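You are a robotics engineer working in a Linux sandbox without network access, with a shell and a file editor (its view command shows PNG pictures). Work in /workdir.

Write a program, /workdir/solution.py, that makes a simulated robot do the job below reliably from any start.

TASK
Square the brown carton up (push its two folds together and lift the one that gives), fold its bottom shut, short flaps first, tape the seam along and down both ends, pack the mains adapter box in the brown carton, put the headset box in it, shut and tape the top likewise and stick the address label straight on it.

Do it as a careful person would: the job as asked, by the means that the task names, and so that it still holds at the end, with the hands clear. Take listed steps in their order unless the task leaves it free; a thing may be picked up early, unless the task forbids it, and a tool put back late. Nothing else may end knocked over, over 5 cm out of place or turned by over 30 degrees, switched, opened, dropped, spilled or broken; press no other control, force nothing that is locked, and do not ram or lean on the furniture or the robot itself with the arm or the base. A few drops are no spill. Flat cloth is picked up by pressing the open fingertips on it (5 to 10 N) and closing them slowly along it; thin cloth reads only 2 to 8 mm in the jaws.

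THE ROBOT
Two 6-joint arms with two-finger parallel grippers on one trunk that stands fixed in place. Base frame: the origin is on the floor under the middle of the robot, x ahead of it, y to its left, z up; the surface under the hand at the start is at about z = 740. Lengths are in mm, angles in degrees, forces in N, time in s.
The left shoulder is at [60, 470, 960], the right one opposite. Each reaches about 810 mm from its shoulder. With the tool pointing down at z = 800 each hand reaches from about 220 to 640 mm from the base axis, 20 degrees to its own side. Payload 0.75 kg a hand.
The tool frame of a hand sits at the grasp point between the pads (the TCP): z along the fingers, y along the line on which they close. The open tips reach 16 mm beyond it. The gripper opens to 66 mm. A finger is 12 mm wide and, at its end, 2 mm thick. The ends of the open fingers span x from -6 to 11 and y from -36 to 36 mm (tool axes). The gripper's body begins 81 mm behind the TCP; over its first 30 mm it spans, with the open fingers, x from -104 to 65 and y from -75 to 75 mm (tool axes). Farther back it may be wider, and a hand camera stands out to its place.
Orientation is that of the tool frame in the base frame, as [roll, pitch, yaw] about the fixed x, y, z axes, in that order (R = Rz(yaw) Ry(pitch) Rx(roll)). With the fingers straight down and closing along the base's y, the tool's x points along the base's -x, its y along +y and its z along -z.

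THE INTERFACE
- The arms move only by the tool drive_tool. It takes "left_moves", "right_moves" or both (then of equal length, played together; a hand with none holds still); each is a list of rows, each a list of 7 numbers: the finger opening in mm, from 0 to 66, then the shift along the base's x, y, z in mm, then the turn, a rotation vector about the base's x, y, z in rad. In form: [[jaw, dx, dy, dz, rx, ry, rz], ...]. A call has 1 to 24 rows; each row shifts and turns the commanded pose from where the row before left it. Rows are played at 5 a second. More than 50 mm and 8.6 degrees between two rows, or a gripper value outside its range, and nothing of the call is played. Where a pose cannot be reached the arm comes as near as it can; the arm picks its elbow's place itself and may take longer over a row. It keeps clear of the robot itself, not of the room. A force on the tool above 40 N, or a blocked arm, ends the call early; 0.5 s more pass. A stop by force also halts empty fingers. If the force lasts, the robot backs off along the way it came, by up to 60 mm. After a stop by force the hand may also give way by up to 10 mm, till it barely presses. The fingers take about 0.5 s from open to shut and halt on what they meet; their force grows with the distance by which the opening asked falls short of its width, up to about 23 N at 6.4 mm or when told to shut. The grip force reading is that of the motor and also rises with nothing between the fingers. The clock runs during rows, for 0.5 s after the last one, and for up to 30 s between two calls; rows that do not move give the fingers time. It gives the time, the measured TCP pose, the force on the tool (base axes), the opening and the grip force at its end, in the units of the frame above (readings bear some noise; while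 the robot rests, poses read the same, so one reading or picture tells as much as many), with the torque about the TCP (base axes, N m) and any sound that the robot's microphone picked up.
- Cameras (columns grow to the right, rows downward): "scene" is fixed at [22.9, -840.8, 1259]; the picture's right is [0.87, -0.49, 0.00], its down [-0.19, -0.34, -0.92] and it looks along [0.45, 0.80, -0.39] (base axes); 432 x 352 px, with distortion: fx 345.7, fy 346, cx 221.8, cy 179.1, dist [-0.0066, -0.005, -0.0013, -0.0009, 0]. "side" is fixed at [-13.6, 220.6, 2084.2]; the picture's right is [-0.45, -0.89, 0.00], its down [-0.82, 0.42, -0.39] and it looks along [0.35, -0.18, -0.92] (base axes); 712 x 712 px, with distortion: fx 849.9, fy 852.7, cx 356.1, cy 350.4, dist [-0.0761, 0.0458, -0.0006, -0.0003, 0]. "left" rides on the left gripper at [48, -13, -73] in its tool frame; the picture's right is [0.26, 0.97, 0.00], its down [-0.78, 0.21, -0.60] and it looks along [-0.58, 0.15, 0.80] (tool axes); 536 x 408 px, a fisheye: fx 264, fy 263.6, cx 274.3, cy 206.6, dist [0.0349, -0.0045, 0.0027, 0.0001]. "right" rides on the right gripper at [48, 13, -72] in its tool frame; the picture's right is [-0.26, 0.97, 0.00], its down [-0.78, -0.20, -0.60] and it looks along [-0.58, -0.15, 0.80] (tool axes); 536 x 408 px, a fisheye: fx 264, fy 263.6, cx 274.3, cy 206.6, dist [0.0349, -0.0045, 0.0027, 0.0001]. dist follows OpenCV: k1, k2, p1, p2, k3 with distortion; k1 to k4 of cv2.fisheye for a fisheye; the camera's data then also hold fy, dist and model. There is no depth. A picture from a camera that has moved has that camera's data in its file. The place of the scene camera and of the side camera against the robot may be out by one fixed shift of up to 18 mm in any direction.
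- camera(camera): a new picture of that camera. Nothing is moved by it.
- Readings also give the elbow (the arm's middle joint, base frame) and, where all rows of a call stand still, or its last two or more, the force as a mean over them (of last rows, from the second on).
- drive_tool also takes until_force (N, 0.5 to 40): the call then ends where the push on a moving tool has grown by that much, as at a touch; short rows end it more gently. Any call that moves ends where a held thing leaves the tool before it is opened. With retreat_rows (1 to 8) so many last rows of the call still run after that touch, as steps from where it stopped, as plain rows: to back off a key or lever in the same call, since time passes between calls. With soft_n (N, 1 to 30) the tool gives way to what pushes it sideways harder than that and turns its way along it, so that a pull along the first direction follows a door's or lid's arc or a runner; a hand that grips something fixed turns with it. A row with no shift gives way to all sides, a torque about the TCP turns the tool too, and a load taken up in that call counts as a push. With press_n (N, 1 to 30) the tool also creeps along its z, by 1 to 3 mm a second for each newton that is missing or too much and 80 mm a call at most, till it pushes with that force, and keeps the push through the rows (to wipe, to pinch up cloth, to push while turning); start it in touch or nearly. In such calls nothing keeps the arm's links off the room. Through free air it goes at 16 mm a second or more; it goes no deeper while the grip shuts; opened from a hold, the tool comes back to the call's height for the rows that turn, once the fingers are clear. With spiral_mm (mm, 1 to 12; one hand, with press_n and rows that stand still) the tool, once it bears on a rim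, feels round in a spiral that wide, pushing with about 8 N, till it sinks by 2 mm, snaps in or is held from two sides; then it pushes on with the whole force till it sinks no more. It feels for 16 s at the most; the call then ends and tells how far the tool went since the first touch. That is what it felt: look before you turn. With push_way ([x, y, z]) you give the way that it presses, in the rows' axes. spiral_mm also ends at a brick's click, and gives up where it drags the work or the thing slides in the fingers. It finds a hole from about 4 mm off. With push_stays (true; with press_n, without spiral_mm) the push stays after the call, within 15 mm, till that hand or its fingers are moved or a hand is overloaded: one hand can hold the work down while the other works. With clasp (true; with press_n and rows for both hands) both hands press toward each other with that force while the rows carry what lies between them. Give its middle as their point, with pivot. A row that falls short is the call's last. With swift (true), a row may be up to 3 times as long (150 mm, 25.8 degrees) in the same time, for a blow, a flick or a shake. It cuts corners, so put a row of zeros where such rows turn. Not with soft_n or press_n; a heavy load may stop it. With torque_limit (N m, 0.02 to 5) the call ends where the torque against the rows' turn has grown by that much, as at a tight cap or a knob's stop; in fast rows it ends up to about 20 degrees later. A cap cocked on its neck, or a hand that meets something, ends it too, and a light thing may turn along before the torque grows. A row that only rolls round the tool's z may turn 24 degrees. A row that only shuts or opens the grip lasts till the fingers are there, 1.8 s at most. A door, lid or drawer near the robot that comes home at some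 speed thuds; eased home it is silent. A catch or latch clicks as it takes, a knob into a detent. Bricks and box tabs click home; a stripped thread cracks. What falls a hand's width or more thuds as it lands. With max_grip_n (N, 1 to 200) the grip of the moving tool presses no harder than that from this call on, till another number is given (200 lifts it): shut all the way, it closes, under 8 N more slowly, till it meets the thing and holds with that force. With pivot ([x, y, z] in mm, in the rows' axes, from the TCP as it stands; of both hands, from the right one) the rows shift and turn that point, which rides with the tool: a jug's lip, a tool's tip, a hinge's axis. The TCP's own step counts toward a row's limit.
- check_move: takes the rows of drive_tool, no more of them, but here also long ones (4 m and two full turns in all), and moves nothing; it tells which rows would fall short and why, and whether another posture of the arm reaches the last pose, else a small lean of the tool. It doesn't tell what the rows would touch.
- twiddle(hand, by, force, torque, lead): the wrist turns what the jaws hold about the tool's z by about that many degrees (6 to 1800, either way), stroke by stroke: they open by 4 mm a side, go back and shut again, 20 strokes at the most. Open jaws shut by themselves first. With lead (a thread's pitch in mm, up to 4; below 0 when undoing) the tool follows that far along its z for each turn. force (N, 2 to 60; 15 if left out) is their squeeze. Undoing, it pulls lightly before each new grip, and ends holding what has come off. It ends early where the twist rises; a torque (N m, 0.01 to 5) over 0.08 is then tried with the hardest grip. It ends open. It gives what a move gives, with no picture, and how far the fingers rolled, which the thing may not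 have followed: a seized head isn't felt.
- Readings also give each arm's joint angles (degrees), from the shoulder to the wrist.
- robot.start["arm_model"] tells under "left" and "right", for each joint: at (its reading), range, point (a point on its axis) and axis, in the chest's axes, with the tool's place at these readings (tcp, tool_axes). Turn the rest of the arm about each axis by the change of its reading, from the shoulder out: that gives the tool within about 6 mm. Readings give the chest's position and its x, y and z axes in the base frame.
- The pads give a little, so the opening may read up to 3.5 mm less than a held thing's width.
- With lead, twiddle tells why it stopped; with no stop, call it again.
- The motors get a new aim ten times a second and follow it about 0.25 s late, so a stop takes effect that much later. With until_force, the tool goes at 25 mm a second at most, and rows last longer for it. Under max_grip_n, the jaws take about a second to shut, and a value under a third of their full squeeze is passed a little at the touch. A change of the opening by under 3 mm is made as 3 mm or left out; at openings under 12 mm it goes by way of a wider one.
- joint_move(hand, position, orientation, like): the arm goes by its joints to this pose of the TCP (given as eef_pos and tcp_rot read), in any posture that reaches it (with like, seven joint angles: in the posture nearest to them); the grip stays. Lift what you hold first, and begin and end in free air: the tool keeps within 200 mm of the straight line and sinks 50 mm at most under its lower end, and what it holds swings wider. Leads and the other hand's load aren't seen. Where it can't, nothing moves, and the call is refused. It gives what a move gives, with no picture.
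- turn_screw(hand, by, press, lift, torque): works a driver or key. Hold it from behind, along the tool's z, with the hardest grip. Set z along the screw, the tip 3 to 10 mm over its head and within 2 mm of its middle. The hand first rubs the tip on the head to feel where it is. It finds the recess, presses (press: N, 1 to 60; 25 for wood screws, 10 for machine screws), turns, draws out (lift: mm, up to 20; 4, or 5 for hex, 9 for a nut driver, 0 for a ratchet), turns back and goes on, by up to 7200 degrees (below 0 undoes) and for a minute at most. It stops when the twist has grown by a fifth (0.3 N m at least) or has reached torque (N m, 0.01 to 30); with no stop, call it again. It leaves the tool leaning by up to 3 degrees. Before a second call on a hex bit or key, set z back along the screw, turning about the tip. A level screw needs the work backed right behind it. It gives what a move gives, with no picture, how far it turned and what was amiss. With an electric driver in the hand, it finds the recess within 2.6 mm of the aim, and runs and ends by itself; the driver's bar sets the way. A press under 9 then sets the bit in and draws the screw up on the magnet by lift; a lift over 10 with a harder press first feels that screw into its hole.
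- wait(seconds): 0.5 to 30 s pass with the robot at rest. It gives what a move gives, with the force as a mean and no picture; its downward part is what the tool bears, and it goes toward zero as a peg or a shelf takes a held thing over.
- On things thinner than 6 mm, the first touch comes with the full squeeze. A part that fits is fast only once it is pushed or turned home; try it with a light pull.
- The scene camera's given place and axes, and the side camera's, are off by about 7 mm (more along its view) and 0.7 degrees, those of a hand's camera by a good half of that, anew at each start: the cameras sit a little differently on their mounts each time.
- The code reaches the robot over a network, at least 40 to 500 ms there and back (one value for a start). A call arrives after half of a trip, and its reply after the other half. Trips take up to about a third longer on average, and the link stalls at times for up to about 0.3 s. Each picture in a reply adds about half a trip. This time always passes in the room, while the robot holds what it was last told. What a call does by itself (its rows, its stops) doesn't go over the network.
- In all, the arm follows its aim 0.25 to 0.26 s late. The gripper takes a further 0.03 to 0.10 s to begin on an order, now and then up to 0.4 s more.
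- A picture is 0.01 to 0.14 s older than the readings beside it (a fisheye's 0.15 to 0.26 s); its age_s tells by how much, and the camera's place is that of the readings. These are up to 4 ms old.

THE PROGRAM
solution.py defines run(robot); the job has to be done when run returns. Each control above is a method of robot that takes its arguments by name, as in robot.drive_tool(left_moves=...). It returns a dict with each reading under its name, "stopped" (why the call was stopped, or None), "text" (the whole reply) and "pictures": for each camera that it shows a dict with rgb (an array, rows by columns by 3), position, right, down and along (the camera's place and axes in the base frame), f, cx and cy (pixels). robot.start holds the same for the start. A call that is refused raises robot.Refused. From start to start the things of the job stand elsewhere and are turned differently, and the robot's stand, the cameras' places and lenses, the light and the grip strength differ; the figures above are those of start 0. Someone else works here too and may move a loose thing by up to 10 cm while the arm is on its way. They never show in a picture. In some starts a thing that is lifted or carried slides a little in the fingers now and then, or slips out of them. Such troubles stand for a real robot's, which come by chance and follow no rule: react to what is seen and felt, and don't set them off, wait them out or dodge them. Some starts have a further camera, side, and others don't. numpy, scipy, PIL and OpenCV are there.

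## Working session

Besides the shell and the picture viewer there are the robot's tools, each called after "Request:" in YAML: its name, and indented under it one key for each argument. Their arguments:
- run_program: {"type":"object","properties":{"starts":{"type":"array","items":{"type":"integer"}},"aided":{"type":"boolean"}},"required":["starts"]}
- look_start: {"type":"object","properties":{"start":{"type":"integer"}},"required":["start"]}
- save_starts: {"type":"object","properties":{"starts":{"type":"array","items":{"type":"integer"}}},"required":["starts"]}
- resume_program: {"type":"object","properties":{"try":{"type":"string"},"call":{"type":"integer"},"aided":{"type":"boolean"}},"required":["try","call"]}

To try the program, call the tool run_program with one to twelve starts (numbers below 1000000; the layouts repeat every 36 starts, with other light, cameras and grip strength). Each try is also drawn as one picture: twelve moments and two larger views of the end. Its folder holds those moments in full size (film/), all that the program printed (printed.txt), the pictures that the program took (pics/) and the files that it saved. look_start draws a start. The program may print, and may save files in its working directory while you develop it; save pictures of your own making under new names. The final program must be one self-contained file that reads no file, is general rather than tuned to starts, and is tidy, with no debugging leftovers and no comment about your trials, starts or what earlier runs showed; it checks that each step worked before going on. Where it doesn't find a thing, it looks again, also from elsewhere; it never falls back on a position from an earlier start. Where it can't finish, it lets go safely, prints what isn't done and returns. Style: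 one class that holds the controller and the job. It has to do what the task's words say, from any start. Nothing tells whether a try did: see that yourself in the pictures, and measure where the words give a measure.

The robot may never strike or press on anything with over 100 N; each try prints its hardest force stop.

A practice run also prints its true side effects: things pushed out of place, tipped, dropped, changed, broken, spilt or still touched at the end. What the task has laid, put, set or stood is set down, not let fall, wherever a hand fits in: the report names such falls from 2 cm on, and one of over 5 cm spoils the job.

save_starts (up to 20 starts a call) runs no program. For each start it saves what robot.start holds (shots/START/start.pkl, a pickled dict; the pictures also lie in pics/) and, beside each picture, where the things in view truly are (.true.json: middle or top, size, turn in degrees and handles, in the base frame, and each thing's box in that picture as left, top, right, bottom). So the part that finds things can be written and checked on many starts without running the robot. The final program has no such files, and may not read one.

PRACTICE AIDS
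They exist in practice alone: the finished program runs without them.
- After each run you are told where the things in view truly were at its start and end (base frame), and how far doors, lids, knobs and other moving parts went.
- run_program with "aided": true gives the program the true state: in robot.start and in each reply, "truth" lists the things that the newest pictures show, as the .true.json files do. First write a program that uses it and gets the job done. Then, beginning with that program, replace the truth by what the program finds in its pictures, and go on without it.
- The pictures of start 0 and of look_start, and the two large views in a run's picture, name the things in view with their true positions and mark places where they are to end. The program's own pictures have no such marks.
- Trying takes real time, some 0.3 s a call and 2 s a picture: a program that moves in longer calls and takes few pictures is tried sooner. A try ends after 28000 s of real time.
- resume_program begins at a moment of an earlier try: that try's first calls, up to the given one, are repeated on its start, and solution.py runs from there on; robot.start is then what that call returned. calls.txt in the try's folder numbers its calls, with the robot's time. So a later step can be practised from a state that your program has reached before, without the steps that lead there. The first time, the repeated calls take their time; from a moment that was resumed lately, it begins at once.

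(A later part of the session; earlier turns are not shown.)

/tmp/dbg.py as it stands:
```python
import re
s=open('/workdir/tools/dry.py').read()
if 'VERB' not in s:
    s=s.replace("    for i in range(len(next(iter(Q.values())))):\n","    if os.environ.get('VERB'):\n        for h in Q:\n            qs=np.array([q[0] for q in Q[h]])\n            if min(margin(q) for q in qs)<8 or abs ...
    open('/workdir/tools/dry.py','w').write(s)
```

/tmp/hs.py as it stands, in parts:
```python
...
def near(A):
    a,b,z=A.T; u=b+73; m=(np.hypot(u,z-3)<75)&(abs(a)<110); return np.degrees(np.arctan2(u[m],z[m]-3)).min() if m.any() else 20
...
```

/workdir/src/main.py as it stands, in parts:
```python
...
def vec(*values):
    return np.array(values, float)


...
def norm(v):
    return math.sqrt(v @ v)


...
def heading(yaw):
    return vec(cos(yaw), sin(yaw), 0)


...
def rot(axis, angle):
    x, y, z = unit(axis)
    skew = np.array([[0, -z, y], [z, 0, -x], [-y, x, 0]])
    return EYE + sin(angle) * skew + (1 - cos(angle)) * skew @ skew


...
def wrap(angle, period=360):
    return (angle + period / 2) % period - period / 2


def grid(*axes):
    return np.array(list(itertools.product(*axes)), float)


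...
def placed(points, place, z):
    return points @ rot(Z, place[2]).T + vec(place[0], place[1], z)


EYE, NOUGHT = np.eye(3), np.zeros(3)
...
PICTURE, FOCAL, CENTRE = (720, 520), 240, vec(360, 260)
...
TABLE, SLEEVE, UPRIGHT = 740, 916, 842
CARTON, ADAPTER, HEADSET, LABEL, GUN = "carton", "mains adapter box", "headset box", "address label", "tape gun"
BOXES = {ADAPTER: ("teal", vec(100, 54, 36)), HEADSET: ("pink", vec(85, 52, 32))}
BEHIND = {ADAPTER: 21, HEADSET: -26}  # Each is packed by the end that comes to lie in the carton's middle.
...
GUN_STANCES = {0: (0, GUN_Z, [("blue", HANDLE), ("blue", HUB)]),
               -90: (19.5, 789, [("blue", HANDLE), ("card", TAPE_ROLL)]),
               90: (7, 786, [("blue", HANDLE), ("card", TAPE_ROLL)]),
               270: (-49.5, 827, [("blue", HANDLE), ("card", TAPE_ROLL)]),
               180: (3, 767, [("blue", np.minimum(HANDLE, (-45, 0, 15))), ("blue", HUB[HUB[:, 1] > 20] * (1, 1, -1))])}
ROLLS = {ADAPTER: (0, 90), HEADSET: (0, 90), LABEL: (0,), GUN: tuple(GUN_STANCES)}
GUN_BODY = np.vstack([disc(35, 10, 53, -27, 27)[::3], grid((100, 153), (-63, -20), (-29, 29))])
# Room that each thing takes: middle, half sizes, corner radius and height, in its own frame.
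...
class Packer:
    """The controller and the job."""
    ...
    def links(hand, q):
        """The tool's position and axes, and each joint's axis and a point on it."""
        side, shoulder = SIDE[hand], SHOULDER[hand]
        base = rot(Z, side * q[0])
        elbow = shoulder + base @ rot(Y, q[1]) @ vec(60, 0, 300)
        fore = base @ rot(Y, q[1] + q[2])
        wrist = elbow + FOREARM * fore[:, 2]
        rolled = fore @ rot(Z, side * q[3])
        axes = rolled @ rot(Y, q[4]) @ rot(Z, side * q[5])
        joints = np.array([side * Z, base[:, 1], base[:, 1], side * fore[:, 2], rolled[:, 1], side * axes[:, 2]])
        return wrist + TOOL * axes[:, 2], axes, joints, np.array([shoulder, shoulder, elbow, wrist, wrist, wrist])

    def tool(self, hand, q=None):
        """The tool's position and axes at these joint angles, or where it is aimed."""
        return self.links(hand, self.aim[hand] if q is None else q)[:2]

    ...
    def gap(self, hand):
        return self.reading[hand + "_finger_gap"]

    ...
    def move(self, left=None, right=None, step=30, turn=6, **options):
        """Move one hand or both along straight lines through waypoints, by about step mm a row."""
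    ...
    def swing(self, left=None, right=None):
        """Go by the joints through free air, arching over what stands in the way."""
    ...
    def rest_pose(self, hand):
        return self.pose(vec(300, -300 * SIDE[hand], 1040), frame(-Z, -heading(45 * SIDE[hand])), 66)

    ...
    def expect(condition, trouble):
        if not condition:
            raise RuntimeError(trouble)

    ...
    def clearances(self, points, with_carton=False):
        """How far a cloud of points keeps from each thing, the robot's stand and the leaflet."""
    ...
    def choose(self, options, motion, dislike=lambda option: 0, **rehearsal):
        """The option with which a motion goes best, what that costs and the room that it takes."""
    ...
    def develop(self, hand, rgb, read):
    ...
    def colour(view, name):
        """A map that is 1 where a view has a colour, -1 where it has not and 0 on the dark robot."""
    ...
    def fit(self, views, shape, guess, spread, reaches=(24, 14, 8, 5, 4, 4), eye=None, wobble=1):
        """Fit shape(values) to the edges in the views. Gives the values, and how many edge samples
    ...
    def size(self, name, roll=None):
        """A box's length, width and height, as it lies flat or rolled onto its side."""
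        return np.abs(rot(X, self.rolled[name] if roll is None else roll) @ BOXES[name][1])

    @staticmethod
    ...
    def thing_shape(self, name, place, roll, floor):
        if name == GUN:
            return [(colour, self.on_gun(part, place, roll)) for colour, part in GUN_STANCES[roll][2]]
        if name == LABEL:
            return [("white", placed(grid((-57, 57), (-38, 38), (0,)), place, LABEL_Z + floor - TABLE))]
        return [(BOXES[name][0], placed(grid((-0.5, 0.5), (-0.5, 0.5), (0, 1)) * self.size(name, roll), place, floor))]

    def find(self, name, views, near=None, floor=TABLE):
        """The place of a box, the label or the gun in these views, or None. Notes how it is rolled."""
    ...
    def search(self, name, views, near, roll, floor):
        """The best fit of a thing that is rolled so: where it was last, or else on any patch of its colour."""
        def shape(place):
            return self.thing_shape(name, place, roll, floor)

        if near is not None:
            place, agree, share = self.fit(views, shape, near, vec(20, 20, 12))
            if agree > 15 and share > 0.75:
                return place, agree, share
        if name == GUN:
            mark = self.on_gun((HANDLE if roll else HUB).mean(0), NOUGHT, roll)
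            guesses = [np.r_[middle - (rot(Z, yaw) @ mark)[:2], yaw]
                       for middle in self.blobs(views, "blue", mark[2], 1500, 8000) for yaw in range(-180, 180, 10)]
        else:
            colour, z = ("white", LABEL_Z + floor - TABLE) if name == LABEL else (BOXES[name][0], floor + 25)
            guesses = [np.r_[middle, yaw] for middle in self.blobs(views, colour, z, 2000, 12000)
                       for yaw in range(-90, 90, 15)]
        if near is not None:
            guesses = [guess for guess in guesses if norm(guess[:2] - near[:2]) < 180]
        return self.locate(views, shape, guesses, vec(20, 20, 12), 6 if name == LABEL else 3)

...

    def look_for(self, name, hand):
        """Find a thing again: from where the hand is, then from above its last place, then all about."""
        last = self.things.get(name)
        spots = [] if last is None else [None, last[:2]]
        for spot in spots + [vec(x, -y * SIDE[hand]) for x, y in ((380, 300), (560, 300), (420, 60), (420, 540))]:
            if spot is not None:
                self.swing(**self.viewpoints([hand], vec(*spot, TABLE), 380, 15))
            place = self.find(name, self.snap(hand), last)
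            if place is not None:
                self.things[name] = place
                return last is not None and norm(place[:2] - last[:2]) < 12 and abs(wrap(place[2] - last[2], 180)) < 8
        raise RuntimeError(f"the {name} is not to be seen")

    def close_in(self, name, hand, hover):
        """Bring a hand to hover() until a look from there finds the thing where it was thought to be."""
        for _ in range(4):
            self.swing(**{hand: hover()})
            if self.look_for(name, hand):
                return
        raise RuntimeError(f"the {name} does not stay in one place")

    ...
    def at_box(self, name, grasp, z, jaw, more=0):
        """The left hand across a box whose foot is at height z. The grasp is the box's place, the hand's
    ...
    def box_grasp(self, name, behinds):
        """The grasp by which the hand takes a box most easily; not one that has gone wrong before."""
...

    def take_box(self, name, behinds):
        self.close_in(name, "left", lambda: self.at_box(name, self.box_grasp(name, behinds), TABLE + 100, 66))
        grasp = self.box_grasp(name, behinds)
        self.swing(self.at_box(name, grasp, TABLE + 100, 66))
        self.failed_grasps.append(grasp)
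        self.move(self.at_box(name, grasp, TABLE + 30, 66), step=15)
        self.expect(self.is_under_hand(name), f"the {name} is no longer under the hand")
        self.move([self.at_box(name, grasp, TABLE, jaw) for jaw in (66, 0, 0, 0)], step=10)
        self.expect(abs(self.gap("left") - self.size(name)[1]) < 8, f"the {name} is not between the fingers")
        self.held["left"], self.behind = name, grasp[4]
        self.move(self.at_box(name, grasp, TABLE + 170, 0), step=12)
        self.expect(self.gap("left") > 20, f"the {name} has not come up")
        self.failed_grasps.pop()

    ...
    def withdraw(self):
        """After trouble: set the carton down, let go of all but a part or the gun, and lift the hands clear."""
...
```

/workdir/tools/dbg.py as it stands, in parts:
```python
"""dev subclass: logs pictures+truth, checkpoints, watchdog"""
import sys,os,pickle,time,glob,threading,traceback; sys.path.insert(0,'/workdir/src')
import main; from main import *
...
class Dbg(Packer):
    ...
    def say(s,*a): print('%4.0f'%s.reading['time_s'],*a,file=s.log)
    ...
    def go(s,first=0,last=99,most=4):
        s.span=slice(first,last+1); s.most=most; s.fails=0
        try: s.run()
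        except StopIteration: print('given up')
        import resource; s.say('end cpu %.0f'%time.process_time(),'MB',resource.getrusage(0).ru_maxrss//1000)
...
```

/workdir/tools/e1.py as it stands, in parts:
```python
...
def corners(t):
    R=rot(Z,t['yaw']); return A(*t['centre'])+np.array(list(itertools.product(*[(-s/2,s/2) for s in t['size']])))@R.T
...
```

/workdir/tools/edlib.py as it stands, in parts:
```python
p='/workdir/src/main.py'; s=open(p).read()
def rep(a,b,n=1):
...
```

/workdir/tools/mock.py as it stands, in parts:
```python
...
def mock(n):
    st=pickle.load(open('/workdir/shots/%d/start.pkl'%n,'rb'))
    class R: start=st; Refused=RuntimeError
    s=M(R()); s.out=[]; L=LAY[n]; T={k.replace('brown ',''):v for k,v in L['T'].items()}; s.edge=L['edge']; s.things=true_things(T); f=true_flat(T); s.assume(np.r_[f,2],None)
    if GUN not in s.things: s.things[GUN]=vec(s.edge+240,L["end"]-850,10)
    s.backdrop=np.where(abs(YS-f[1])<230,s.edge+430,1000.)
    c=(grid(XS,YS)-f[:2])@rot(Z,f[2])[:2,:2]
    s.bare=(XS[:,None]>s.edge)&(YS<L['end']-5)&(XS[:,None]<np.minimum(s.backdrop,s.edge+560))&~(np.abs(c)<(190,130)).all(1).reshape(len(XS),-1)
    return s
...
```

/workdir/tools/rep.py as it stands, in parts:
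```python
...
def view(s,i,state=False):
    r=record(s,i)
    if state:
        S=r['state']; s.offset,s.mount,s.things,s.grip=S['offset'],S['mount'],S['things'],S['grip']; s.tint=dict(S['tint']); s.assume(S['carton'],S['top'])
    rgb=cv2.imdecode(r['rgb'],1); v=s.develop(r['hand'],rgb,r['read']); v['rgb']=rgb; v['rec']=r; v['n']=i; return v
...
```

View /workdir/view/fail107.png

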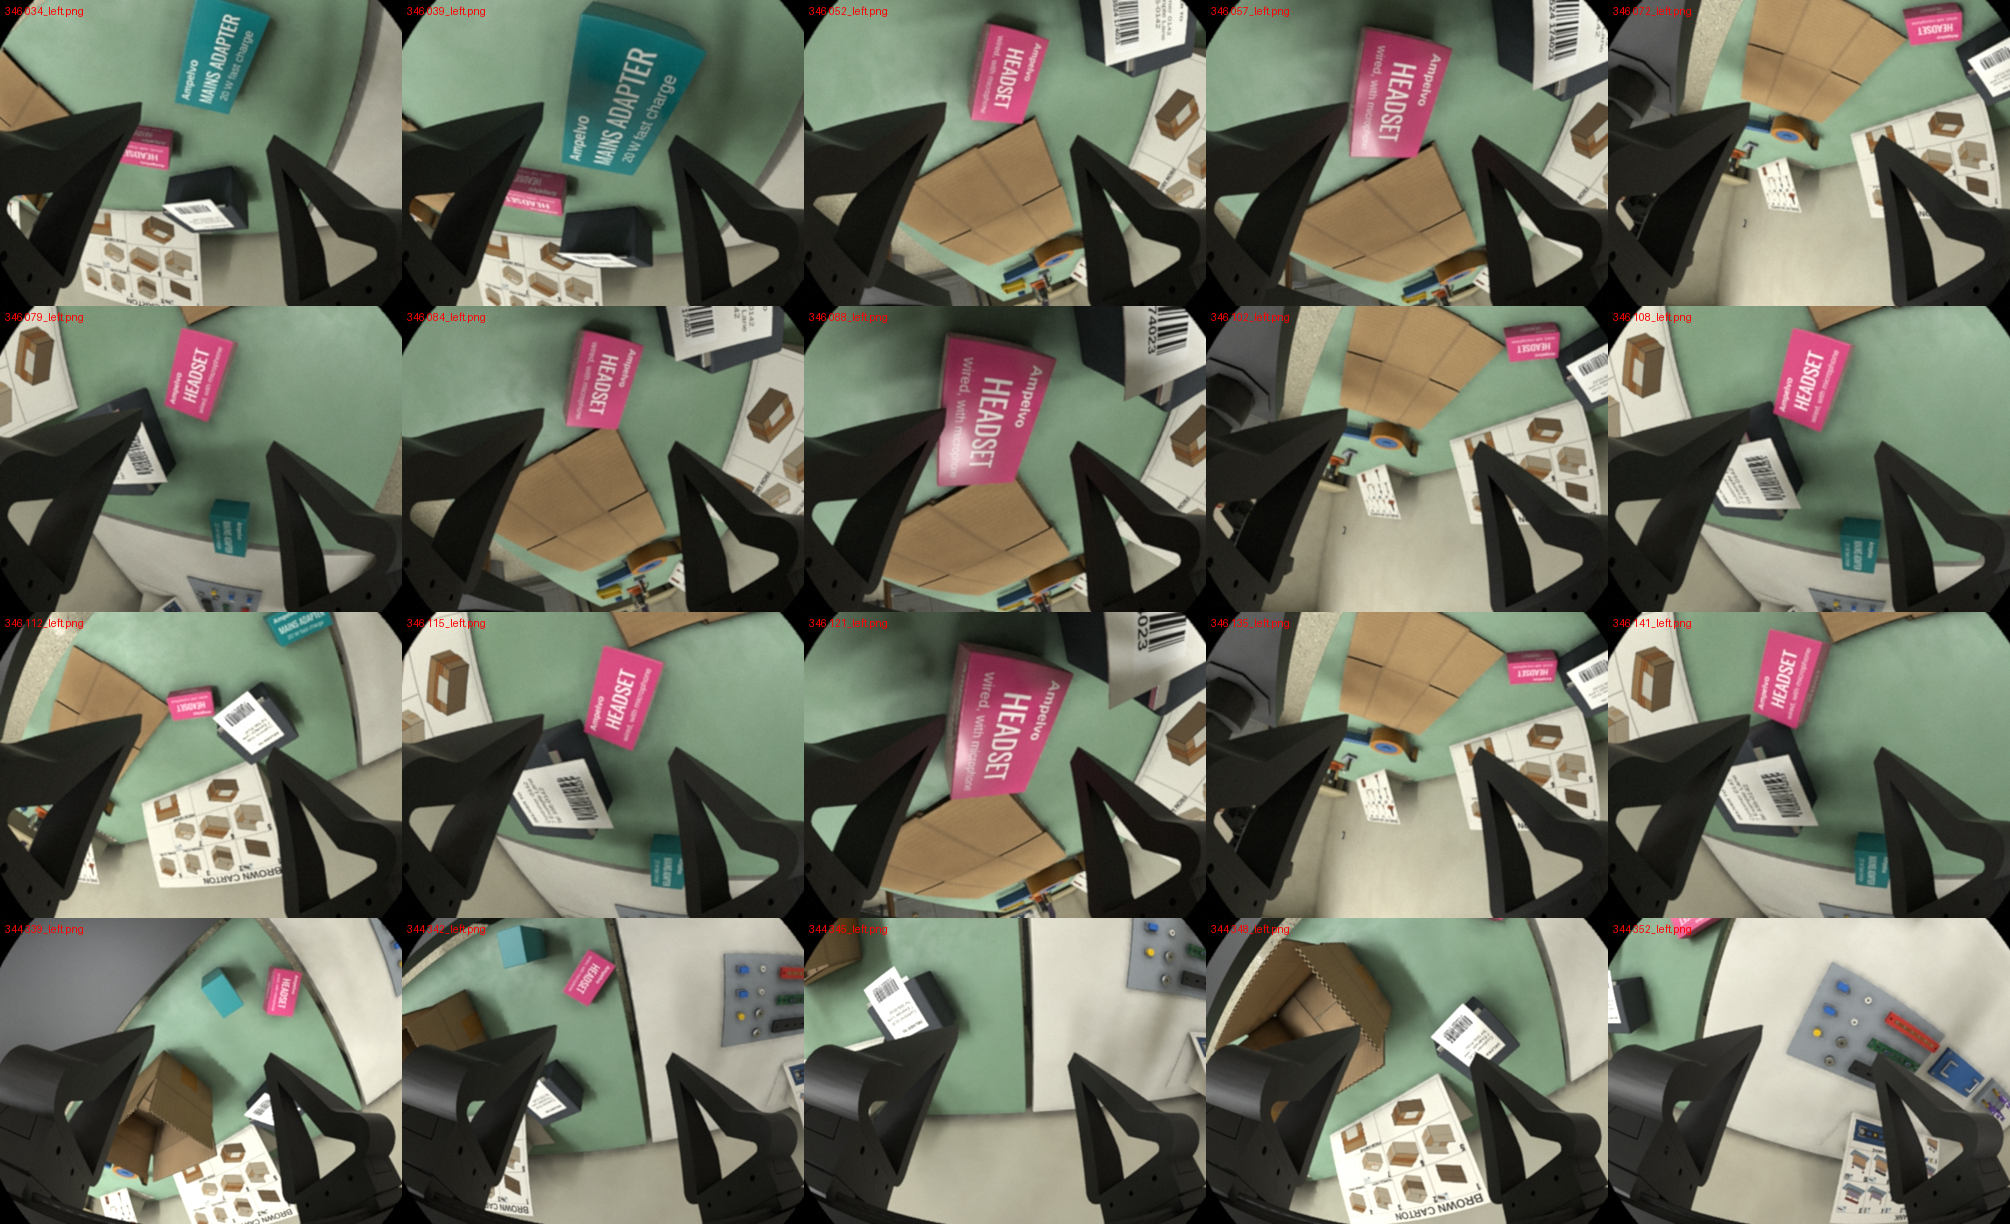

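```bash
cd /workdir && python3 - <<'E'
s=open('src/main_107.py').read()
def rep(a,b):
    global s
    assert s.count(a)==1,a; s=s.replace(a,b)
rep('''ROLLS = {ADAPTER: (0, 90), HEADSET: (0, 90), LABEL: (0,), GUN: tuple(GUN_STANCES)}
''','''ON_END = "on its end"
BOX_STANCES = {0: [0, 1, 2], 90: [0, 2, 1], ON_END: [2, 1, 0]}  # Which of a box's sizes lie along, across and up.
ROLLS = {ADAPTER: tuple(BOX_STANCES), HEADSET: tuple(BOX_STANCES), LABEL: (0,), GUN: tuple(GUN_STANCES)}
''')
rep('''        """A box's length, width and height, as it lies flat or rolled onto its side."""
        return np.abs(rot(X, self.rolled[name] if roll is None else roll) @ BOXES[name][1])
''','''        """A box's length, width and height, as it lies flat, on its side or on its end."""
        return BOXES[name][1][BOX_STANCES[self.rolled[name] if roll is None else roll]]
''')
rep('''        if near is not None:
            place, agree, share = self.fit(views, shape, near, vec(20, 20, 12))
            if agree > 15 and share > 0.75:
''','''        def top_face(place):
            return [(colour, corners[corners[:, 2] > floor + 1]) for colour, corners in shape(place)]

        if near is not None:
            # A box's glossy sides, seen at a slant, may mirror the table instead of showing their colour.
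            fits = [self.fit(views, model, near, vec(20, 20, 12)) for model in (shape, top_face)[:1 + (name in BOXES)]]
            place, agree, share = max(fits, key=lambda fit: fit[1] * fit[2] ** 2)
            if agree > 15 and share > 0.75:
''')
rep('''    def take_box(self, name, behinds):
        self.close_in(name, "left", lambda: self.at_box(name, self.box_grasp(name, behinds), TABLE + 100, 66))
''','''    def tip_motion(self, name, yaw):
        def finger(behind, z):
            return self.at_box(name, np.r_[self.things[name][:2], yaw, 0, behind], TABLE + z, 0)

        self.swing(finger(55, 70))
        self.move([finger(55, 0), finger(-35, 0), finger(-35, 70)], step=8)

    def tip_over(self, name):
        """Lay a box that has come to stand on its end down again, toward where there is room for it."""
        def landing(turn):
            yaw = wrap(self.things[name][2] + turn)
            return np.r_[self.things[name][:2] + 75 * heading(yaw)[:2], yaw]

        def dislike(turn):
            foot = placed(grid((-50, 0, 60), (-27, 27), (18,)), landing(turn), TABLE)
            return (turn % 180 / 30 + norm(landing(turn)[:2] - (400, 250)) / 20
                    + sum(max(0, 25 - gap) for other, gap in self.clearances(foot, True).items() if other != name))

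        turn = self.choose((0, 90, 180, 270), lambda turn: self.tip_motion(name, landing(turn)[2]), dislike,
                           ignore=[name], with_carton=True)[0]
        self.tip_motion(name, landing(turn)[2])
        self.things[name], self.rolled[name] = landing(turn), turn % 180

    def take_box(self, name, behinds):
        def hover():
            return self.at_box(name, self.box_grasp(name, behinds), TABLE + 100, 66)

        self.close_in(name, "left", hover)
        if self.rolled[name] == ON_END:
            self.tip_over(name)
            self.close_in(name, "left", hover)
            self.expect(self.rolled[name] != ON_END, f"the {name} still stands on its end")
''')
open('src/main.py','w').write(s)
E
awk 'length>120' src/main.py; sed -n '/def clearances/,/def assume/p' src/main.py
cat > /tmp/tf.py <<'E'
import sys,glob,pickle,json; sys.path.insert(0,'/workdir/src')
from main import *
np.set_printoptions(precision=1,suppress=True,linewidth=200)
class R: pass
def both(p,view,name,near):
    shape=lambda pl:p.thing_shape(name,pl,0,TABLE); top=lambda pl:[(c,k[k[:,2]>TABLE+1]) for c,k in shape(pl)]
    a=p.fit([view],shape,near,vec(20,20,12)); b=p.fit([view],top,near,vec(20,20,12)); ac=heading(near[2]+90)[:2]
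    return 'full %d %.2f top %d %.2f d_ac %.1f %s'%(a[1],a[2],b[1],b[2],(b[0]-a[0])[:2]@ac,'TOP' if b[1]*b[2]**2>a[1]*a[2]**2 else '')
for st in (274,248,293,296):
    d=f'/workdir/runs/106_start{st}'; r=R(); r.start=pickle.load(open(d+'/start.pkl','rb')); p=Packer(r)
    for f in sorted(glob.glob(d+'/v*.pkl')):
        v=pickle.load(open(f,'rb'))
        if 'look_for' not in str(v['by']) or v['hand']!='left': continue
        p.__dict__.update(v['state']); view=p.develop('left',cv2.imdecode(v['rgb'],1),v['read'])
        name=min(BOXES,key=lambda n:norm(p.things[n][:2]-(p.tool('left',v['read']+p.offset['left'])[0])[:2]))
        print(st,'%3.0f'%v['t'],name[:4],both(p,view,name,p.things[name]))
def setup(st):
    d=f'/workdir/runs/107_start{st}/pics/'; j=json.load(open(d+'000_left.json')); p.tint={}
    j=j.get('camera',j) if 'f' not in j else j
    p.lens['left']=cv2.fisheye.initUndistortRectifyMap(np.array([[j['f'],0,j['cx']],[0,j['fy'],j['cy']],[0,0,1.]]),vec(*j['dist']),EYE,np.array([[FOCAL,0,CENTRE[0]],[0,FOCAL,CENTRE[1]],[0,0,1.]]),PICTURE,cv2.CV_16SC2)
    p.eye=lambda view,*a:view['eye']
    def load(n):
        j=json.load(open(d+n+'_left.json')); v=p.develop('left',cv2.imread(d+n+'_left.png')[...,::-1],None); v['eye']=(vec(*j['position']),np.array([j['right'],j['down'],j['along']]).T); return v
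    load('004'); return load
load=setup(346)
for n in ('052','079','084','115'):
    v=load(n); p.rolled[HEADSET]=0; pl=p.find(HEADSET,[v]); print(346,n,pl,p.rolled[HEADSET],both(p,v,HEADSET,pl) if pl is not None else '')
load=setup(344)
for n in ('333','336','339','342'):
    v=load(n); p.rolled[ADAPTER]=0; pl=p.find(ADAPTER,[v]); print(344,n,pl,p.rolled[ADAPTER],[p.search(ADAPTER,[v],None,r,TABLE)[1:] for r in ROLLS[ADAPTER]])
E
timeout 100 python3 /tmp/tf.py
```

```text
    def clearances(self, points, with_carton=False):
        """How far a cloud of points keeps from each thing, the robot's stand and the leaflet."""
        solids = {name: (place, SOLIDS.get(name) or [(0, 0, *self.size(name)[:2] / 2, 0, self.size(name)[2])])
                  for name, place in self.things.items()}
        solids["stand"] = vec(0, 0, 0), [(0, 0, 182, 700, 0, 88), (60, 470, 0, 0, 130, 260), (60, -470, 0, 0, 130, 260)]
        if with_carton and self.carton is not None:
            corners = (np.vstack([part for _, part in self.carton_shape(self.carton)]) - self.at(0, 0, 0))
            halves = np.abs(corners @ self.along).max(), np.abs(corners @ self.across).max()
            solids[CARTON] = self.carton, [(0, 0, *halves, 0, corners[:, 2].max() + self.at(0, 0, 0)[2] - TABLE)]
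        room = {}
        for name, (place, parts) in solids.items():
            local = (points - vec(place[0], place[1], TABLE)) @ rot(Z, place[2])
            room[name] = math.inf
            for u, v, half_u, half_v, radius, height in parts:
                out = np.abs(local[:, :2] - (u, v)) - (half_u, half_v)
                aside = np.hypot(*np.maximum(out, 0).T) + np.minimum(out.max(1), 0) - radius
                above = local[:, 2] - height
                apart = np.hypot(np.maximum(aside, 0), np.maximum(above, 0)) + np.minimum(np.maximum(aside, above), 0)
                room[name] = min(room[name], apart.min())
        if self.backdrop is not None:
            foot = np.interp(points[:, 1], YS, self.backdrop)
            room["leaflet"] = np.maximum(foot + 0.33 * (points[:, 2] - TABLE) - points[:, 0], points[:, 2] - 1010).min()
        return room

    @staticmethod
    def crowding(name, room):
        """What it costs to pass a thing with so little room. The stand and the label's feeder do not give way."""
        return (name != "stand") * max(0, ROOM - room) + (name in ("stand", LABEL)) * 3 * max(0, 3 - room)

    def imagine(self, hand, waypoint, like):
        q, slack = self.solve(hand, *waypoint[:3], like)
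        self.aim[hand], self.goal[hand] = q, waypoint
        strain = slack + max(0, 6 - self.margin(hand, q)) + 0.7 * max(0, 11 - abs(q[4]))
        self.expect(strain < self.trial["limit"] and (like is None or np.abs(q - like).max() < 120), "too awkward")
        self.trial["strain"] = max(self.trial["strain"], strain)
        self.trial["points"].append(self.hand_points(hand, q, waypoint[3]))

    def rehearse(self, motion, limit=math.inf, ignore=(), with_carton=False, beside=None, parking=math.inf):
        """Go through a motion in thought: how awkward and cramped it is, and the room that it takes.
        It may be done beside the open carton at a place. A box in the way costs no more than parking it."""
        kept = dict(vars(self), aim=dict(self.aim), goal=dict(self.goal), held=dict(self.held))
        try:
            if beside is not None:
                self.assume(np.r_[beside, 90, -15, 0, -15, 0], UPRIGHT)
            self.trial = trial = {"strain": 0, "cost": 0, "limit": limit, "points": []}
            motion()
            points = np.vstack(trial["points"])
            return trial["strain"] + trial["cost"] + sum(
                min(self.crowding(name, room), parking if name in BOXES else math.inf)
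                for name, room in self.clearances(points, with_carton).items() if name not in ignore), points
        except RuntimeError:
            return math.inf, None
        finally:
            vars(self).update(kept)

    def choose(self, options, motion, dislike=lambda option: 0, **rehearsal):
        """The option with which a motion goes best, what that costs and the room that it takes."""
        best = None, math.inf, None
        for disliked, option in sorted(((dislike(option), option) for option in options), key=lambda pair: pair[0]):
            if disliked >= best[1]:
                break
            cost, points = self.rehearse(lambda: motion(option), best[1] - disliked, **rehearsal)
            if cost + disliked < best[1]:
                best = option, cost + disliked, points
        self.expect(best[0] is not None, "there is no way within the arms' reach")
        return best

    def assume(self, carton, top):
274  53 main full 60 0.98 top 60 0.97 d_ac 0.0 
274  82 head full 38 0.63 top 57 0.98 d_ac 6.2 TOP
274 122 head full 3 0.05 top 3 0.05 d_ac 0.0 TOP
274 125 head full 33 0.59 top 52 0.98 d_ac 5.8 TOP
274 130 head full 25 0.93 top 21 0.78 d_ac 4.4 
274 162 head full 56 0.98 top 56 0.98 d_ac 0.0 
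274 188 main full 70 1.00 top 54 0.76 d_ac -0.0 
274 215 head full 56 1.00 top 56 1.00 d_ac 0.0 
248  56 head full 41 0.77 top 52 1.00 d_ac 0.0 TOP
248  82 head full 64 1.00 top 64 1.00 d_ac 0.0 
248 107 main full 61 0.97 top 47 0.76 d_ac 0.0 
248 133 head full 64 1.00 top 64 1.00 d_ac 0.0 
293  56 main full 50 0.91 top 49 0.86 d_ac 0.3 
293  90 head full 68 1.00 top 68 1.00 d_ac 0.0 
293 122 main full 66 0.97 top 50 0.75 d_ac 0.0 
293 154 head full 68 1.00 top 68 1.00 d_ac 0.0 
293 187 head full 1 0.02 top 1 0.02 d_ac 0.0 
293 191 head full 53 0.98 top 53 0.98 d_ac 0.0 
296  44 main full 60 0.94 top 58 0.91 d_ac -0.0 
296  73 head full 66 0.99 top 66 0.99 d_ac 0.0 
296 102 main full 59 0.95 top 48 0.74 d_ac -0.1 
296 129 head full 68 1.00 top 68 1.00 d_ac 0.0 
346 052 [453.8 -25.8  68.9] 0 full 39 0.64 top 49 0.83 d_ac 5.7 TOP
346 079 [469.2 -37.2  67.6] 0 full 36 0.65 top 51 0.98 d_ac 0.6 TOP
346 084 None 0 
346 115 [491.5 -48.5  65.6] 0 full 52 0.91 top 50 0.89 d_ac 0.5 
344 333 None 0 [(3, 0.2727272727272727), (3, 0.2), (1, 0.07142857142857142)]
344 336 [261.2 215.4  80.9] on its end [(14, 0.18666666666666668), (12, 0.21052631578947367), (69, 0.92)]
344 339 [269.4 218.2 -99.5] on its end [(13, 0.3611111111111111), (16, 0.48484848484848486), (28, 0.9655172413793104)]
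344 342 [268.3 233.1  80.9] on its end [(13, 0.24528301886792453), (20, 0.5405405405405406), (37, 0.8222222222222222)]
```

```bash
cd /workdir && cp src/main.py src/main_108.py && cat > tools/grasp_test.py <<'E'
import sys; sys.path.insert(0,'/workdir/tools')
from dbg import *
class T(Dbg):
    def lag(s,h): return Packer.lag(s,h)
    def stage_motion(s,name,g):
        m=-15*(name==ADAPTER); L,_,H=BOXES[name][1]; up=L/2+24-(H-18)
        s.swing(s.at_box(name,g,TABLE+100,66,m+45))
        s.move([s.at_box(name,g,TABLE+z,j,m+45) for z,j in((30,66),(0,66),(0,0),(0,0),(0,0))],step=14)
        s.move([s.at_box(name,g,TABLE+z,j,m+t) for z,j,t in((up+25,0,30),(up+25,0,-45),(up,0,-45),(up,66,-45),(up,66,-45),(up+90,66,-45))],step=14)
    def stage(s,name):
        s.close_in(name,'left',lambda:s.at_box(name,s.box_grasp(name,[0]),TABLE+100,66))
        gs=[np.r_[s.things[name][:2],wrap(s.things[name][2]+t),0,21] for t in(0,180)]
        g,c,_=s.choose(gs,lambda g:s.stage_motion(name,g),ignore=[name]); s.say('stage',name,g,c)
        s.stage_motion(name,g); s.swing(s.rest_pose('left'))
    def tip_over(s,name):
        s.say('TIP',s.T[name]['centre'],s.things[name]); super().tip_over(name); s.say('tipped to',s.things[name],s.rolled[name])
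    def again(s,name):
        s.take_box(name,[BEHIND[name]]); s.say('TAKEN',name,s.gap('left'),s.rolled[name])
    def steps(s):
        name=s.which
        def stage():
            try: s.stage(name)
            except RuntimeError as e: s.say('no stage',e); s.swing(s.rest_pose('left'))
        return Packer.steps(s)[:2]+[('stage',stage),('again',lambda:s.again(name))]
    def recover(s): s.withdraw()
    def finish(s): pass
def run(robot):
    d=T(robot,430); d.trace=(); d.pics=(); d.which=ADAPTER if int(robot.start['left_eef_pos'][0]*10)%3 else HEADSET; d.go(most=3)
E
cp tools/grasp_test.py solution.py
```

```text
(no output)
```

Request:
run_program:
  starts: [346,274,344,288,296]
  aided: true

```text
start 346: the program ran to its end; ended at 154 s after 84 calls; force stops 0; side effects: mo adapter is still touched; picture: runs/108_start346/film.png
truly, at the start (base frame, mm): brown carton middle [394.0, -227.0, 742.0], turned -75.0 degrees; mains adapter box middle [349.0, 101.0, 758.0], turned 153.0 degrees; brown carton inside top [351.0, -238.0, 818.0], turned -75.0 degrees; headset box middle [454.0, -26.0, 756.0], turned -113.0 degrees; address label middle [570.0, 36.0, 815.0], turned -80.0 degrees; brown carton back top flap middle [518.0, -349.0, 751.0], turned to 0.0 degrees (shut 90.0, open 0.0); brown carton back wall middle [432.0, -372.0, 751.0], turned to 178.0 degrees (shut 90.0, open 0.0); brown carton right wall middle [442.0, -406.0, 744.0], turned to 2.0 degrees (shut 90.0, open 0.0); brown carton front top flap middle [479.0, -204.0, 742.0], turned to 0.0 degrees (shut 90.0, open 0.0); brown carton back bottom flap middle [347.0, -395.0, 751.0], turned to 0.0 degrees (shut 90.0, open 0.0); brown carton right bottom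 flap middle [359.0, -427.0, 744.0], turned to -0.0 degrees (shut 90.0, open 0.0); brown carton left top flap middle [467.0, -171.0, 748.0], turned to 0.0 degrees (shut 90.0, open 0.0); brown carton left wall middle [384.0, -193.0, 748.0], turned to 2.0 degrees (shut 90.0, open 0.0); brown carton front bottom flap middle [308.0, -250.0, 742.0], turned to 0.0 degrees (shut 90.0, open 0.0); blue tape gun middle [492.0, -560.0, 769.0], turned 24.0 degrees; brown carton left bottom flap middle [302.0, -215.0, 748.0], turned to 0.0 degrees (shut 90.0, open 0.0)
truly, at the end (base frame, mm): brown carton middle [394.0, -227.0, 742.0], turned -75.0 degrees; mains adapter box middle [461.0, 292.0, 927.0], turned 88.0 degrees; brown carton inside top [351.0, -238.0, 818.0], turned -75.0 degrees; headset box middle [557.0, 213.0, 756.0], turned -92.0 degrees; address label middle [570.0, 36.0, 815.0], turned -80.0 degrees; brown carton front bottom flap middle [308.0, -250.0, 742.0], turned to 0.0 degrees (shut 90.0, open 0.0); brown carton left bottom flap middle [302.0, -215.0, 748.0], turned to 0.0 degrees (shut 90.0, open 0.0); brown carton back bottom flap middle [347.0, -395.0, 751.0], turned to 0.0 degrees (shut 90.0, open 0.0); brown carton left wall middle [384.0, -193.0, 748.0], turned to 2.0 degrees (shut 90.0, open 0.0); brown carton back wall middle [432.0, -372.0, 751.0], turned to 178.0 degrees (shut 90.0, open 0.0); brown carton right bottom flap middle [359.0, -427.0, 744.0], turned to -0.0 degrees (shut 90.0, open 0.0); label feeder middle [596.0, 40.0, 777.0], turned -80.0 degrees; kit board middle [491.0, 615.0, 749.0], turned -90.0 degrees; brown carton right wall middle [442.0, -406.0, 744.0], turned to 2.0 degrees (shut 90.0, open 0.0); brown carton left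 top flap middle [467.0, -171.0, 748.0], turned to 0.0 degrees (shut 90.0, open 0.0); brown carton front top flap middle [479.0, -204.0, 742.0], turned to 0.0 degrees (shut 90.0, open 0.0)
truly, parts that move: brown carton back top flap turns from 90 (shut) to 0 (open) degrees: 0 at the start, 0 to 0 on the way, 0 at the end; brown carton back wall turns from 90 (shut) to 0 (open) degrees: 178 at the start, 178 to 178 on the way, 178 at the end; brown carton right wall turns from 90 (shut) to 0 (open) degrees: 2 at the start, 2 to 2 on the way, 2 at the end; brown carton front top flap turns from 90 (shut) to 0 (open) degrees: 0 at the start, 0 to 0 on the way, 0 at the end; brown carton back bottom flap turns from 90 (shut) to 0 (open) degrees: 0 at the start, 0 to 0 on the way, 0 at the end; brown carton right bottom flap turns from 90 (shut) to 0 (open) degrees: -0 at the start, -0 to -0 on the way, -0 at the end; brown carton left top flap turns from 90 (shut) to 0 (open) degrees: 0 at the start, 0 to 0 on the way, 0 at the end; brown carton left wall turns from 90 (shut) to 0 (open) degrees: 2 at the start, 2 to 2 on the way, 2 at the end
The job is done.

start 274: the program ran to its end; ended at 166 s after 86 calls; force stops 0; side effects: mo adapter is still touched; picture: runs/108_start274/film.png
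truly, at the start (base frame, mm): brown carton middle [394.0, -227.0, 742.0], turned -75.0 degrees; mains adapter box middle [349.0, 101.0, 758.0], turned 153.0 degrees; brown carton inside top [351.0, -238.0, 818.0], turned -75.0 degrees; headset box middle [454.0, -26.0, 756.0], turned -113.0 degrees; address label middle [570.0, 36.0, 815.0], turned -80.0 degrees; brown carton front bottom flap middle [308.0, -250.0, 742.0], turned to 0.0 degrees (shut 90.0, open 0.0); brown carton left bottom flap middle [302.0, -215.0, 748.0], turned to 0.0 degrees (shut 90.0, open 0.0); brown carton left wall middle [384.0, -193.0, 748.0], turned to 2.0 degrees (shut 90.0, open 0.0); brown carton back bottom flap middle [347.0, -395.0, 751.0], turned to 0.0 degrees (shut 90.0, open 0.0); brown carton back wall middle [432.0, -372.0, 751.0], turned to 178.0 degrees (shut 90.0, open 0.0); brown carton left top flap middle [467.0, -171.0, 748.0], turned to 0.0 degrees (shut 90.0, open 0.0); brown carton front top flap middle [479.0, -204.0, 742.0], turned to 0.0 degrees (shut 90.0, open 0.0); brown carton back top flap middle [518.0, -349.0, 751.0], turned to 0.0 degrees (shut 90.0, open 0.0); label feeder middle [596.0, 40.0, 777.0], turned -80.0 degrees; blue tape gun middle [492.0, -560.0, 769.0], turned 24.0 degrees
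truly, at the end (base frame, mm): brown carton middle [394.0, -227.0, 742.0], turned -75.0 degrees; mains adapter box middle [286.0, 243.0, 928.0], turned 85.0 degrees; brown carton inside top [351.0, -238.0, 818.0], turned -75.0 degrees; headset box middle [498.0, 195.0, 756.0], turned -68.0 degrees; address label middle [570.0, 36.0, 815.0], turned -80.0 degrees; brown carton front bottom flap middle [308.0, -250.0, 742.0], turned to 0.0 degrees (shut 90.0, open 0.0); brown carton left bottom flap middle [302.0, -215.0, 748.0], turned to 0.0 degrees (shut 90.0, open 0.0); brown carton back bottom flap middle [347.0, -395.0, 751.0], turned to 0.0 degrees (shut 90.0, open 0.0); brown carton left wall middle [384.0, -193.0, 748.0], turned to 2.0 degrees (shut 90.0, open 0.0); brown carton back wall middle [432.0, -372.0, 751.0], turned to 178.0 degrees (shut 90.0, open 0.0); brown carton left top flap middle [467.0, -171.0, 748.0], turned to 0.0 degrees (shut 90.0, open 0.0); brown carton front top flap middle [479.0, -204.0, 742.0], turned to 0.0 degrees (shut 90.0, open 0.0); brown carton back top flap middle [518.0, -349.0, 751.0], turned to 0.0 degrees (shut 90.0, open 0.0); label feeder middle [596.0, 40.0, 777.0], turned -80.0 degrees; blue tape gun middle [492.0, -560.0, 769.0], turned 24.0 degrees
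truly, parts that move: brown carton front bottom flap turns from 90 (shut) to 0 (open) degrees: 0 at the start, 0 to 0 on the way, 0 at the end; brown carton left bottom flap turns from 90 (shut) to 0 (open) degrees: 0 at the start, 0 to 0 on the way, 0 at the end; brown carton left wall turns from 90 (shut) to 0 (open) degrees: 2 at the start, 2 to 2 on the way, 2 at the end; brown carton back bottom flap turns from 90 (shut) to 0 (open) degrees: 0 at the start, 0 to 0 on the way, 0 at the end; brown carton back wall turns from 90 (shut) to 0 (open) degrees: 178 at the start, 178 to 178 on the way, 178 at the end; brown carton left top flap turns from 90 (shut) to 0 (open) degrees: 0 at the start, 0 to 0 on the way, 0 at the end; brown carton front top flap turns from 90 (shut) to 0 (open) degrees: 0 at the start, 0 to 0 on the way, 0 at the end; brown carton back top flap turns from 90 (shut) to 0 (open) degrees: 0 at the start, 0 to 0 on the way, 0 at the end
The job is done.

start 344: the program ran to its end; ended at 73 s after 54 calls; force stops 0; side effects: mo headset is still touched; picture: runs/108_start344/film.png
truly, at the start (base frame, mm): brown carton middle [362.0, -131.0, 742.0], turned -86.0 degrees; mains adapter box middle [243.0, 174.0, 758.0], turned 81.0 degrees; brown carton inside top [318.0, -134.0, 818.0], turned -86.0 degrees; headset box middle [343.0, 129.0, 756.0], turned -30.0 degrees; address label middle [538.0, 139.0, 815.0], turned -72.0 degrees; brown carton back wall middle [373.0, -280.0, 751.0], turned to 178.0 degrees (shut 90.0, open 0.0); brown carton left wall middle [360.0, -96.0, 748.0], turned to 2.0 degrees (shut 90.0, open 0.0); brown carton back top flap middle [462.0, -274.0, 751.0], turned to 0.0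 degrees (shut 90.0, open 0.0); brown carton back bottom flap middle [285.0, -287.0, 751.0], turned to 0.0 degrees (shut 90.0, open 0.0); brown carton front top flap middle [451.0, -124.0, 742.0], turned to 0.0 degrees (shut 90.0, open 0.0); brown carton front bottom flap middle [274.0, -137.0, 742.0], turned to 0.0 degrees (shut 90.0, open 0.0); brown carton left top flap middle [445.0, -89.0, 748.0], turned to 0.0 degrees (shut 90.0, open 0.0); brown carton left bottom flap middle [275.0, -102.0, 748.0], turned to 0.0 degrees (shut 90.0, open 0.0); label feeder middle [563.0, 147.0, 777.0], turned -72.0 degrees; blue tape gun middle [463.0, -501.0, 769.0], turned 15.0 degrees; leaflet middle [728.0, -162.0, 873.0], turned -86.0 degrees
truly, at the end (base frame, mm): mains adapter box middle [243.0, 174.0, 758.0], turned 81.0 degrees; brown carton inside top [318.0, -134.0, 818.0], turned -86.0 degrees; headset box middle [345.0, 307.0, 925.0], turned -45.0 degrees; address label middle [538.0, 139.0, 815.0], turned -72.0 degrees; label feeder middle [563.0, 147.0, 777.0], turned -72.0 degrees; brown carton back bottom flap middle [285.0, -287.0, 751.0], turned to 0.0 degrees (shut 90.0, open 0.0); brown carton back wall middle [373.0, -280.0, 751.0], turned to 178.0 degrees (shut 90.0, open 0.0); brown carton back top flap middle [462.0, -274.0, 751.0], turned to 0.0 degrees (shut 90.0, open 0.0); brown carton front bottom flap middle [274.0, -137.0, 742.0], turned to 0.0 degrees (shut 90.0, open 0.0); brown carton left bottom flap middle [275.0, -102.0, 748.0], turned to 0.0 degrees (shut 90.0, open 0.0); brown carton left wall middle [360.0, -96.0, 748.0], turned to 2.0 degrees (shut 90.0, open 0.0); brown carton front top flap middle [451.0, -124.0, 742.0], turned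 to 0.0 degrees (shut 90.0, open 0.0); brown carton left top flap middle [445.0, -89.0, 748.0], turned to 0.0 degrees (shut 90.0, open 0.0); blue tape gun middle [463.0, -501.0, 769.0], turned 15.0 degrees
truly, parts that move: brown carton back wall turns from 90 (shut) to 0 (open) degrees: 178 at the start, 178 to 178 on the way, 178 at the end; brown carton left wall turns from 90 (shut) to 0 (open) degrees: 2 at the start, 2 to 2 on the way, 2 at the end; brown carton back top flap turns from 90 (shut) to 0 (open) degrees: 0 at the start, 0 to 0 on the way, 0 at the end; brown carton back bottom flap turns from 90 (shut) to 0 (open) degrees: 0 at the start, 0 to 0 on the way, 0 at the end; brown carton front top flap turns from 90 (shut) to 0 (open) degrees: 0 at the start, 0 to 0 on the way, 0 at the end; brown carton front bottom flap turns from 90 (shut) to 0 (open) degrees: 0 at the start, 0 to 0 on the way, 0 at the end; brown carton left top flap turns from 90 (shut) to 0 (open) degrees: 0 at the start, 0 to 0 on the way, 0 at the end; brown carton left bottom flap turns from 90 (shut) to 0 (open) degrees: 0 at the start, 0 to 0 on the way, 0 at the end
The job is done.

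start 288: the program ran to its end; ended at 78 s after 54 calls; force stops 0; side effects: mo adapter is still touched; picture: runs/108_start288/film.png
truly, at the start (base frame, mm): brown carton middle [471.0, -62.0, 742.0], turned -88.0 degrees; mains adapter box middle [308.0, 115.0, 758.0], turned 91.0 degrees; brown carton inside top [427.0, -64.0, 818.0], turned -88.0 degrees; headset box middle [404.0, 240.0, 756.0], turned 153.0 degrees; address label middle [583.0, 140.0, 815.0], turned -76.0 degrees; brown carton front bottom flap middle [383.0, -65.0, 742.0], turned to 0.0 degrees (shut 90.0, open 0.0); brown carton back bottom flap middle [389.0, -215.0, 751.0], turned to 0.0 degrees (shut 90.0, open 0.0); brown carton left bottom flap middle [385.0, -30.0, 748.0], turned to 0.0 degrees (shut 90.0, open 0.0); brown carton back wall middle [478.0, -211.0, 751.0], turned to 178.0 degrees (shut 90.0, open 0.0); brown carton left wall middle [470.0, -27.0, 748.0], turned to 2.0 degrees (shut 90.0, open 0.0); brown carton right bottom flap middle [394.0, -250.0, 744.0], turned to -0.0 degrees (shut 90.0, open 0.0); brown carton front top flap middle [560.0, -58.0, 742.0], turned to 0.0 degrees (shut 90.0, open 0.0); brown carton left top flap middle [555.0, -23.0, 748.0], turned to 0.0 degrees (shut 90.0, open 0.0); brown carton back top flap middle [566.0, -208.0, 751.0], turned to 0.0 degrees (shut 90.0, open 0.0); label feeder middle [608.0, 146.0, 777.0], turned -76.0 degrees
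truly, at the end (base frame, mm): brown carton middle [471.0, -62.0, 742.0], turned -88.0 degrees; mains adapter box middle [305.0, 300.0, 928.0], turned 177.0 degrees; brown carton inside top [427.0, -64.0, 818.0], turned -88.0 degrees; headset box middle [404.0, 240.0, 756.0], turned 153.0 degrees; address label middle [583.0, 140.0, 815.0], turned -76.0 degrees; brown carton back bottom flap middle [389.0, -215.0, 751.0], turned to 0.0 degrees (shut 90.0, open 0.0); brown carton right bottom flap middle [394.0, -250.0, 744.0], turned to -0.0 degrees (shut 90.0, open 0.0); brown carton back wall middle [478.0, -211.0, 751.0], turned to 178.0 degrees (shut 90.0, open 0.0); brown carton left bottom flap middle [385.0, -30.0, 748.0], turned to 0.0 degrees (shut 90.0, open 0.0); label feeder middle [608.0, 146.0, 777.0], turned -76.0 degrees; brown carton front bottom flap middle [383.0, -65.0, 742.0], turned to 0.0 degrees (shut 90.0, open 0.0); brown carton back top flap middle [566.0, -208.0, 751.0], turned to 0.0 degrees (shut 90.0, open 0.0); brown carton left wall middle [470.0, -27.0, 748.0], turned to 2.0 degrees (shut 90.0, open 0.0); blue tape gun middle [516.0, -510.0, 769.0], turned -1.0 degrees
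truly, parts that move: brown carton front bottom flap turns from 90 (shut) to 0 (open) degrees: 0 at the start, 0 to 0 on the way, 0 at the end; brown carton back bottom flap turns from 90 (shut) to 0 (open) degrees: 0 at the start, 0 to 0 on the way, 0 at the end; brown carton left bottom flap turns from 90 (shut) to 0 (open) degrees: 0 at the start, 0 to 0 on the way, 0 at the end; brown carton back wall turns from 90 (shut) to 0 (open) degrees: 178 at the start, 178 to 178 on the way, 178 at the end; brown carton left wall turns from 90 (shut) to 0 (open) degrees: 2 at the start, 2 to 2 on the way, 2 at the end; brown carton right bottom flap turns from 90 (shut) to 0 (open) degrees: -0 at the start, -0 to -0 on the way, -0 at the end; brown carton front top flap turns from 90 (shut) to 0 (open) degrees: 0 at the start, 0 to 0 on the way, 0 at the end; brown carton left top flap turns from 90 (shut) to 0 (open) degrees: 0 at the start, 0 to 0 on the way, 0 at the end
The job is done.

start 296: the program ran to its end; ended at 118 s after 68 calls; force stops 0; side effects: mo headset is still touched; picture: runs/108_start296/film.png
truly, at the start (base frame, mm): brown carton middle [305.0, -71.0, 742.0], turned -88.0 degrees; mains adapter box middle [255.0, 135.0, 758.0], turned 106.0 degrees; brown carton inside top [261.0, -72.0, 818.0], turned -88.0 degrees; headset box middle [452.0, 126.0, 756.0], turned 28.0 degrees; address label middle [389.0, 295.0, 815.0], turned -79.0 degrees; brown carton left wall middle [304.0, -36.0, 748.0], turned to 2.0 degrees (shut 90.0, open 0.0); brown carton left bottom flap middle [219.0, -38.0, 748.0], turned to 0.0 degrees (shut 90.0, open 0.0); brown carton front bottom flap middle [216.0, -73.0, 742.0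], turned to 0.0 degrees (shut 90.0, open 0.0); label feeder middle [414.0, 300.0, 777.0], turned -79.0 degrees; brown carton back wall middle [309.0, -221.0, 751.0], turned to 178.0 degrees (shut 90.0, open 0.0); brown carton back bottom flap middle [220.0, -223.0, 751.0], turned to 0.0 degrees (shut 90.0, open 0.0); brown carton left top flap middle [389.0, -34.0, 748.0], turned to 0.0 degrees (shut 90.0, open 0.0); brown carton front top flap middle [394.0, -69.0, 742.0], turned to 0.0 degrees (shut 90.0, open 0.0); brown carton right wall middle [310.0, -256.0, 744.0], turned to 2.0 degrees (shut 90.0, open 0.0); brown carton right bottom flap middle [225.0, -258.0, 744.0], turned to -0.0 degrees (shut 90.0, open 0.0); brown carton back top flap middle [398.0, -218.0, 751.0], turned to 0.0 degrees (shut 90.0, open 0.0)
truly, at the end (base frame, mm): brown carton middle [305.0, -71.0, 742.0], turned -88.0 degrees; mains adapter box middle [258.0, 301.0, 758.0], turned 111.0 degrees; brown carton inside top [261.0, -72.0, 818.0], turned -88.0 degrees; headset box middle [486.0, 152.0, 925.0], turned -145.0 degrees; address label middle [389.0, 295.0, 815.0], turned -79.0 degrees; label feeder middle [414.0, 300.0, 777.0], turned -79.0 degrees; brown carton left top flap middle [389.0, -34.0, 748.0], turned to 0.0 degrees (shut 90.0, open 0.0); leaflet middle [669.0, -32.0, 873.0], turned -74.0 degrees; brown carton front top flap middle [394.0, -69.0, 742.0], turned to 0.0 degrees (shut 90.0, open 0.0); brown carton left wall middle [304.0, -36.0, 748.0], turned to 2.0 degrees (shut 90.0, open 0.0); brown carton right wall middle [310.0, -256.0, 744.0], turned to 2.0 degrees (shut 90.0, open 0.0); brown carton back wall middle [309.0, -221.0, 751.0], turned to 178.0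 degrees (shut 90.0, open 0.0); brown carton right bottom flap middle [225.0, -258.0, 744.0], turned to -0.0 degrees (shut 90.0, open 0.0); brown carton back bottom flap middle [220.0, -223.0, 751.0], turned to 0.0 degrees (shut 90.0, open 0.0); brown carton right top flap middle [395.0, -254.0, 744.0], turned to -0.0 degrees (shut 90.0, open 0.0); brown carton back top flap middle [398.0, -218.0, 751.0], turned to 0.0 degrees (shut 90.0, open 0.0)
truly, parts that move: brown carton left wall turns from 90 (shut) to 0 (open) degrees: 2 at the start, 2 to 2 on the way, 2 at the end; brown carton left bottom flap turns from 90 (shut) to 0 (open) degrees: 0 at the start, 0 to 0 on the way, 0 at the end; brown carton front bottom flap turns from 90 (shut) to 0 (open) degrees: 0 at the start, 0 to 0 on the way, 0 at the end; brown carton back wall turns from 90 (shut) to 0 (open) degrees: 178 at the start, 178 to 178 on the way, 178 at the end; brown carton back bottom flap turns from 90 (shut) to 0 (open) degrees: 0 at the start, 0 to 0 on the way, 0 at the end; brown carton left top flap turns from 90 (shut) to 0 (open) degrees: 0 at the start, 0 to 0 on the way, 0 at the end; brown carton front top flap turns from 90 (shut) to 0 (open) degrees: 0 at the start, 0 to 0 on the way, 0 at the end; brown carton right wall turns from 90 (shut) to 0 (open) degrees: 2 at the start, 2 to 2 on the way, 2 at the end
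The job is done.
```

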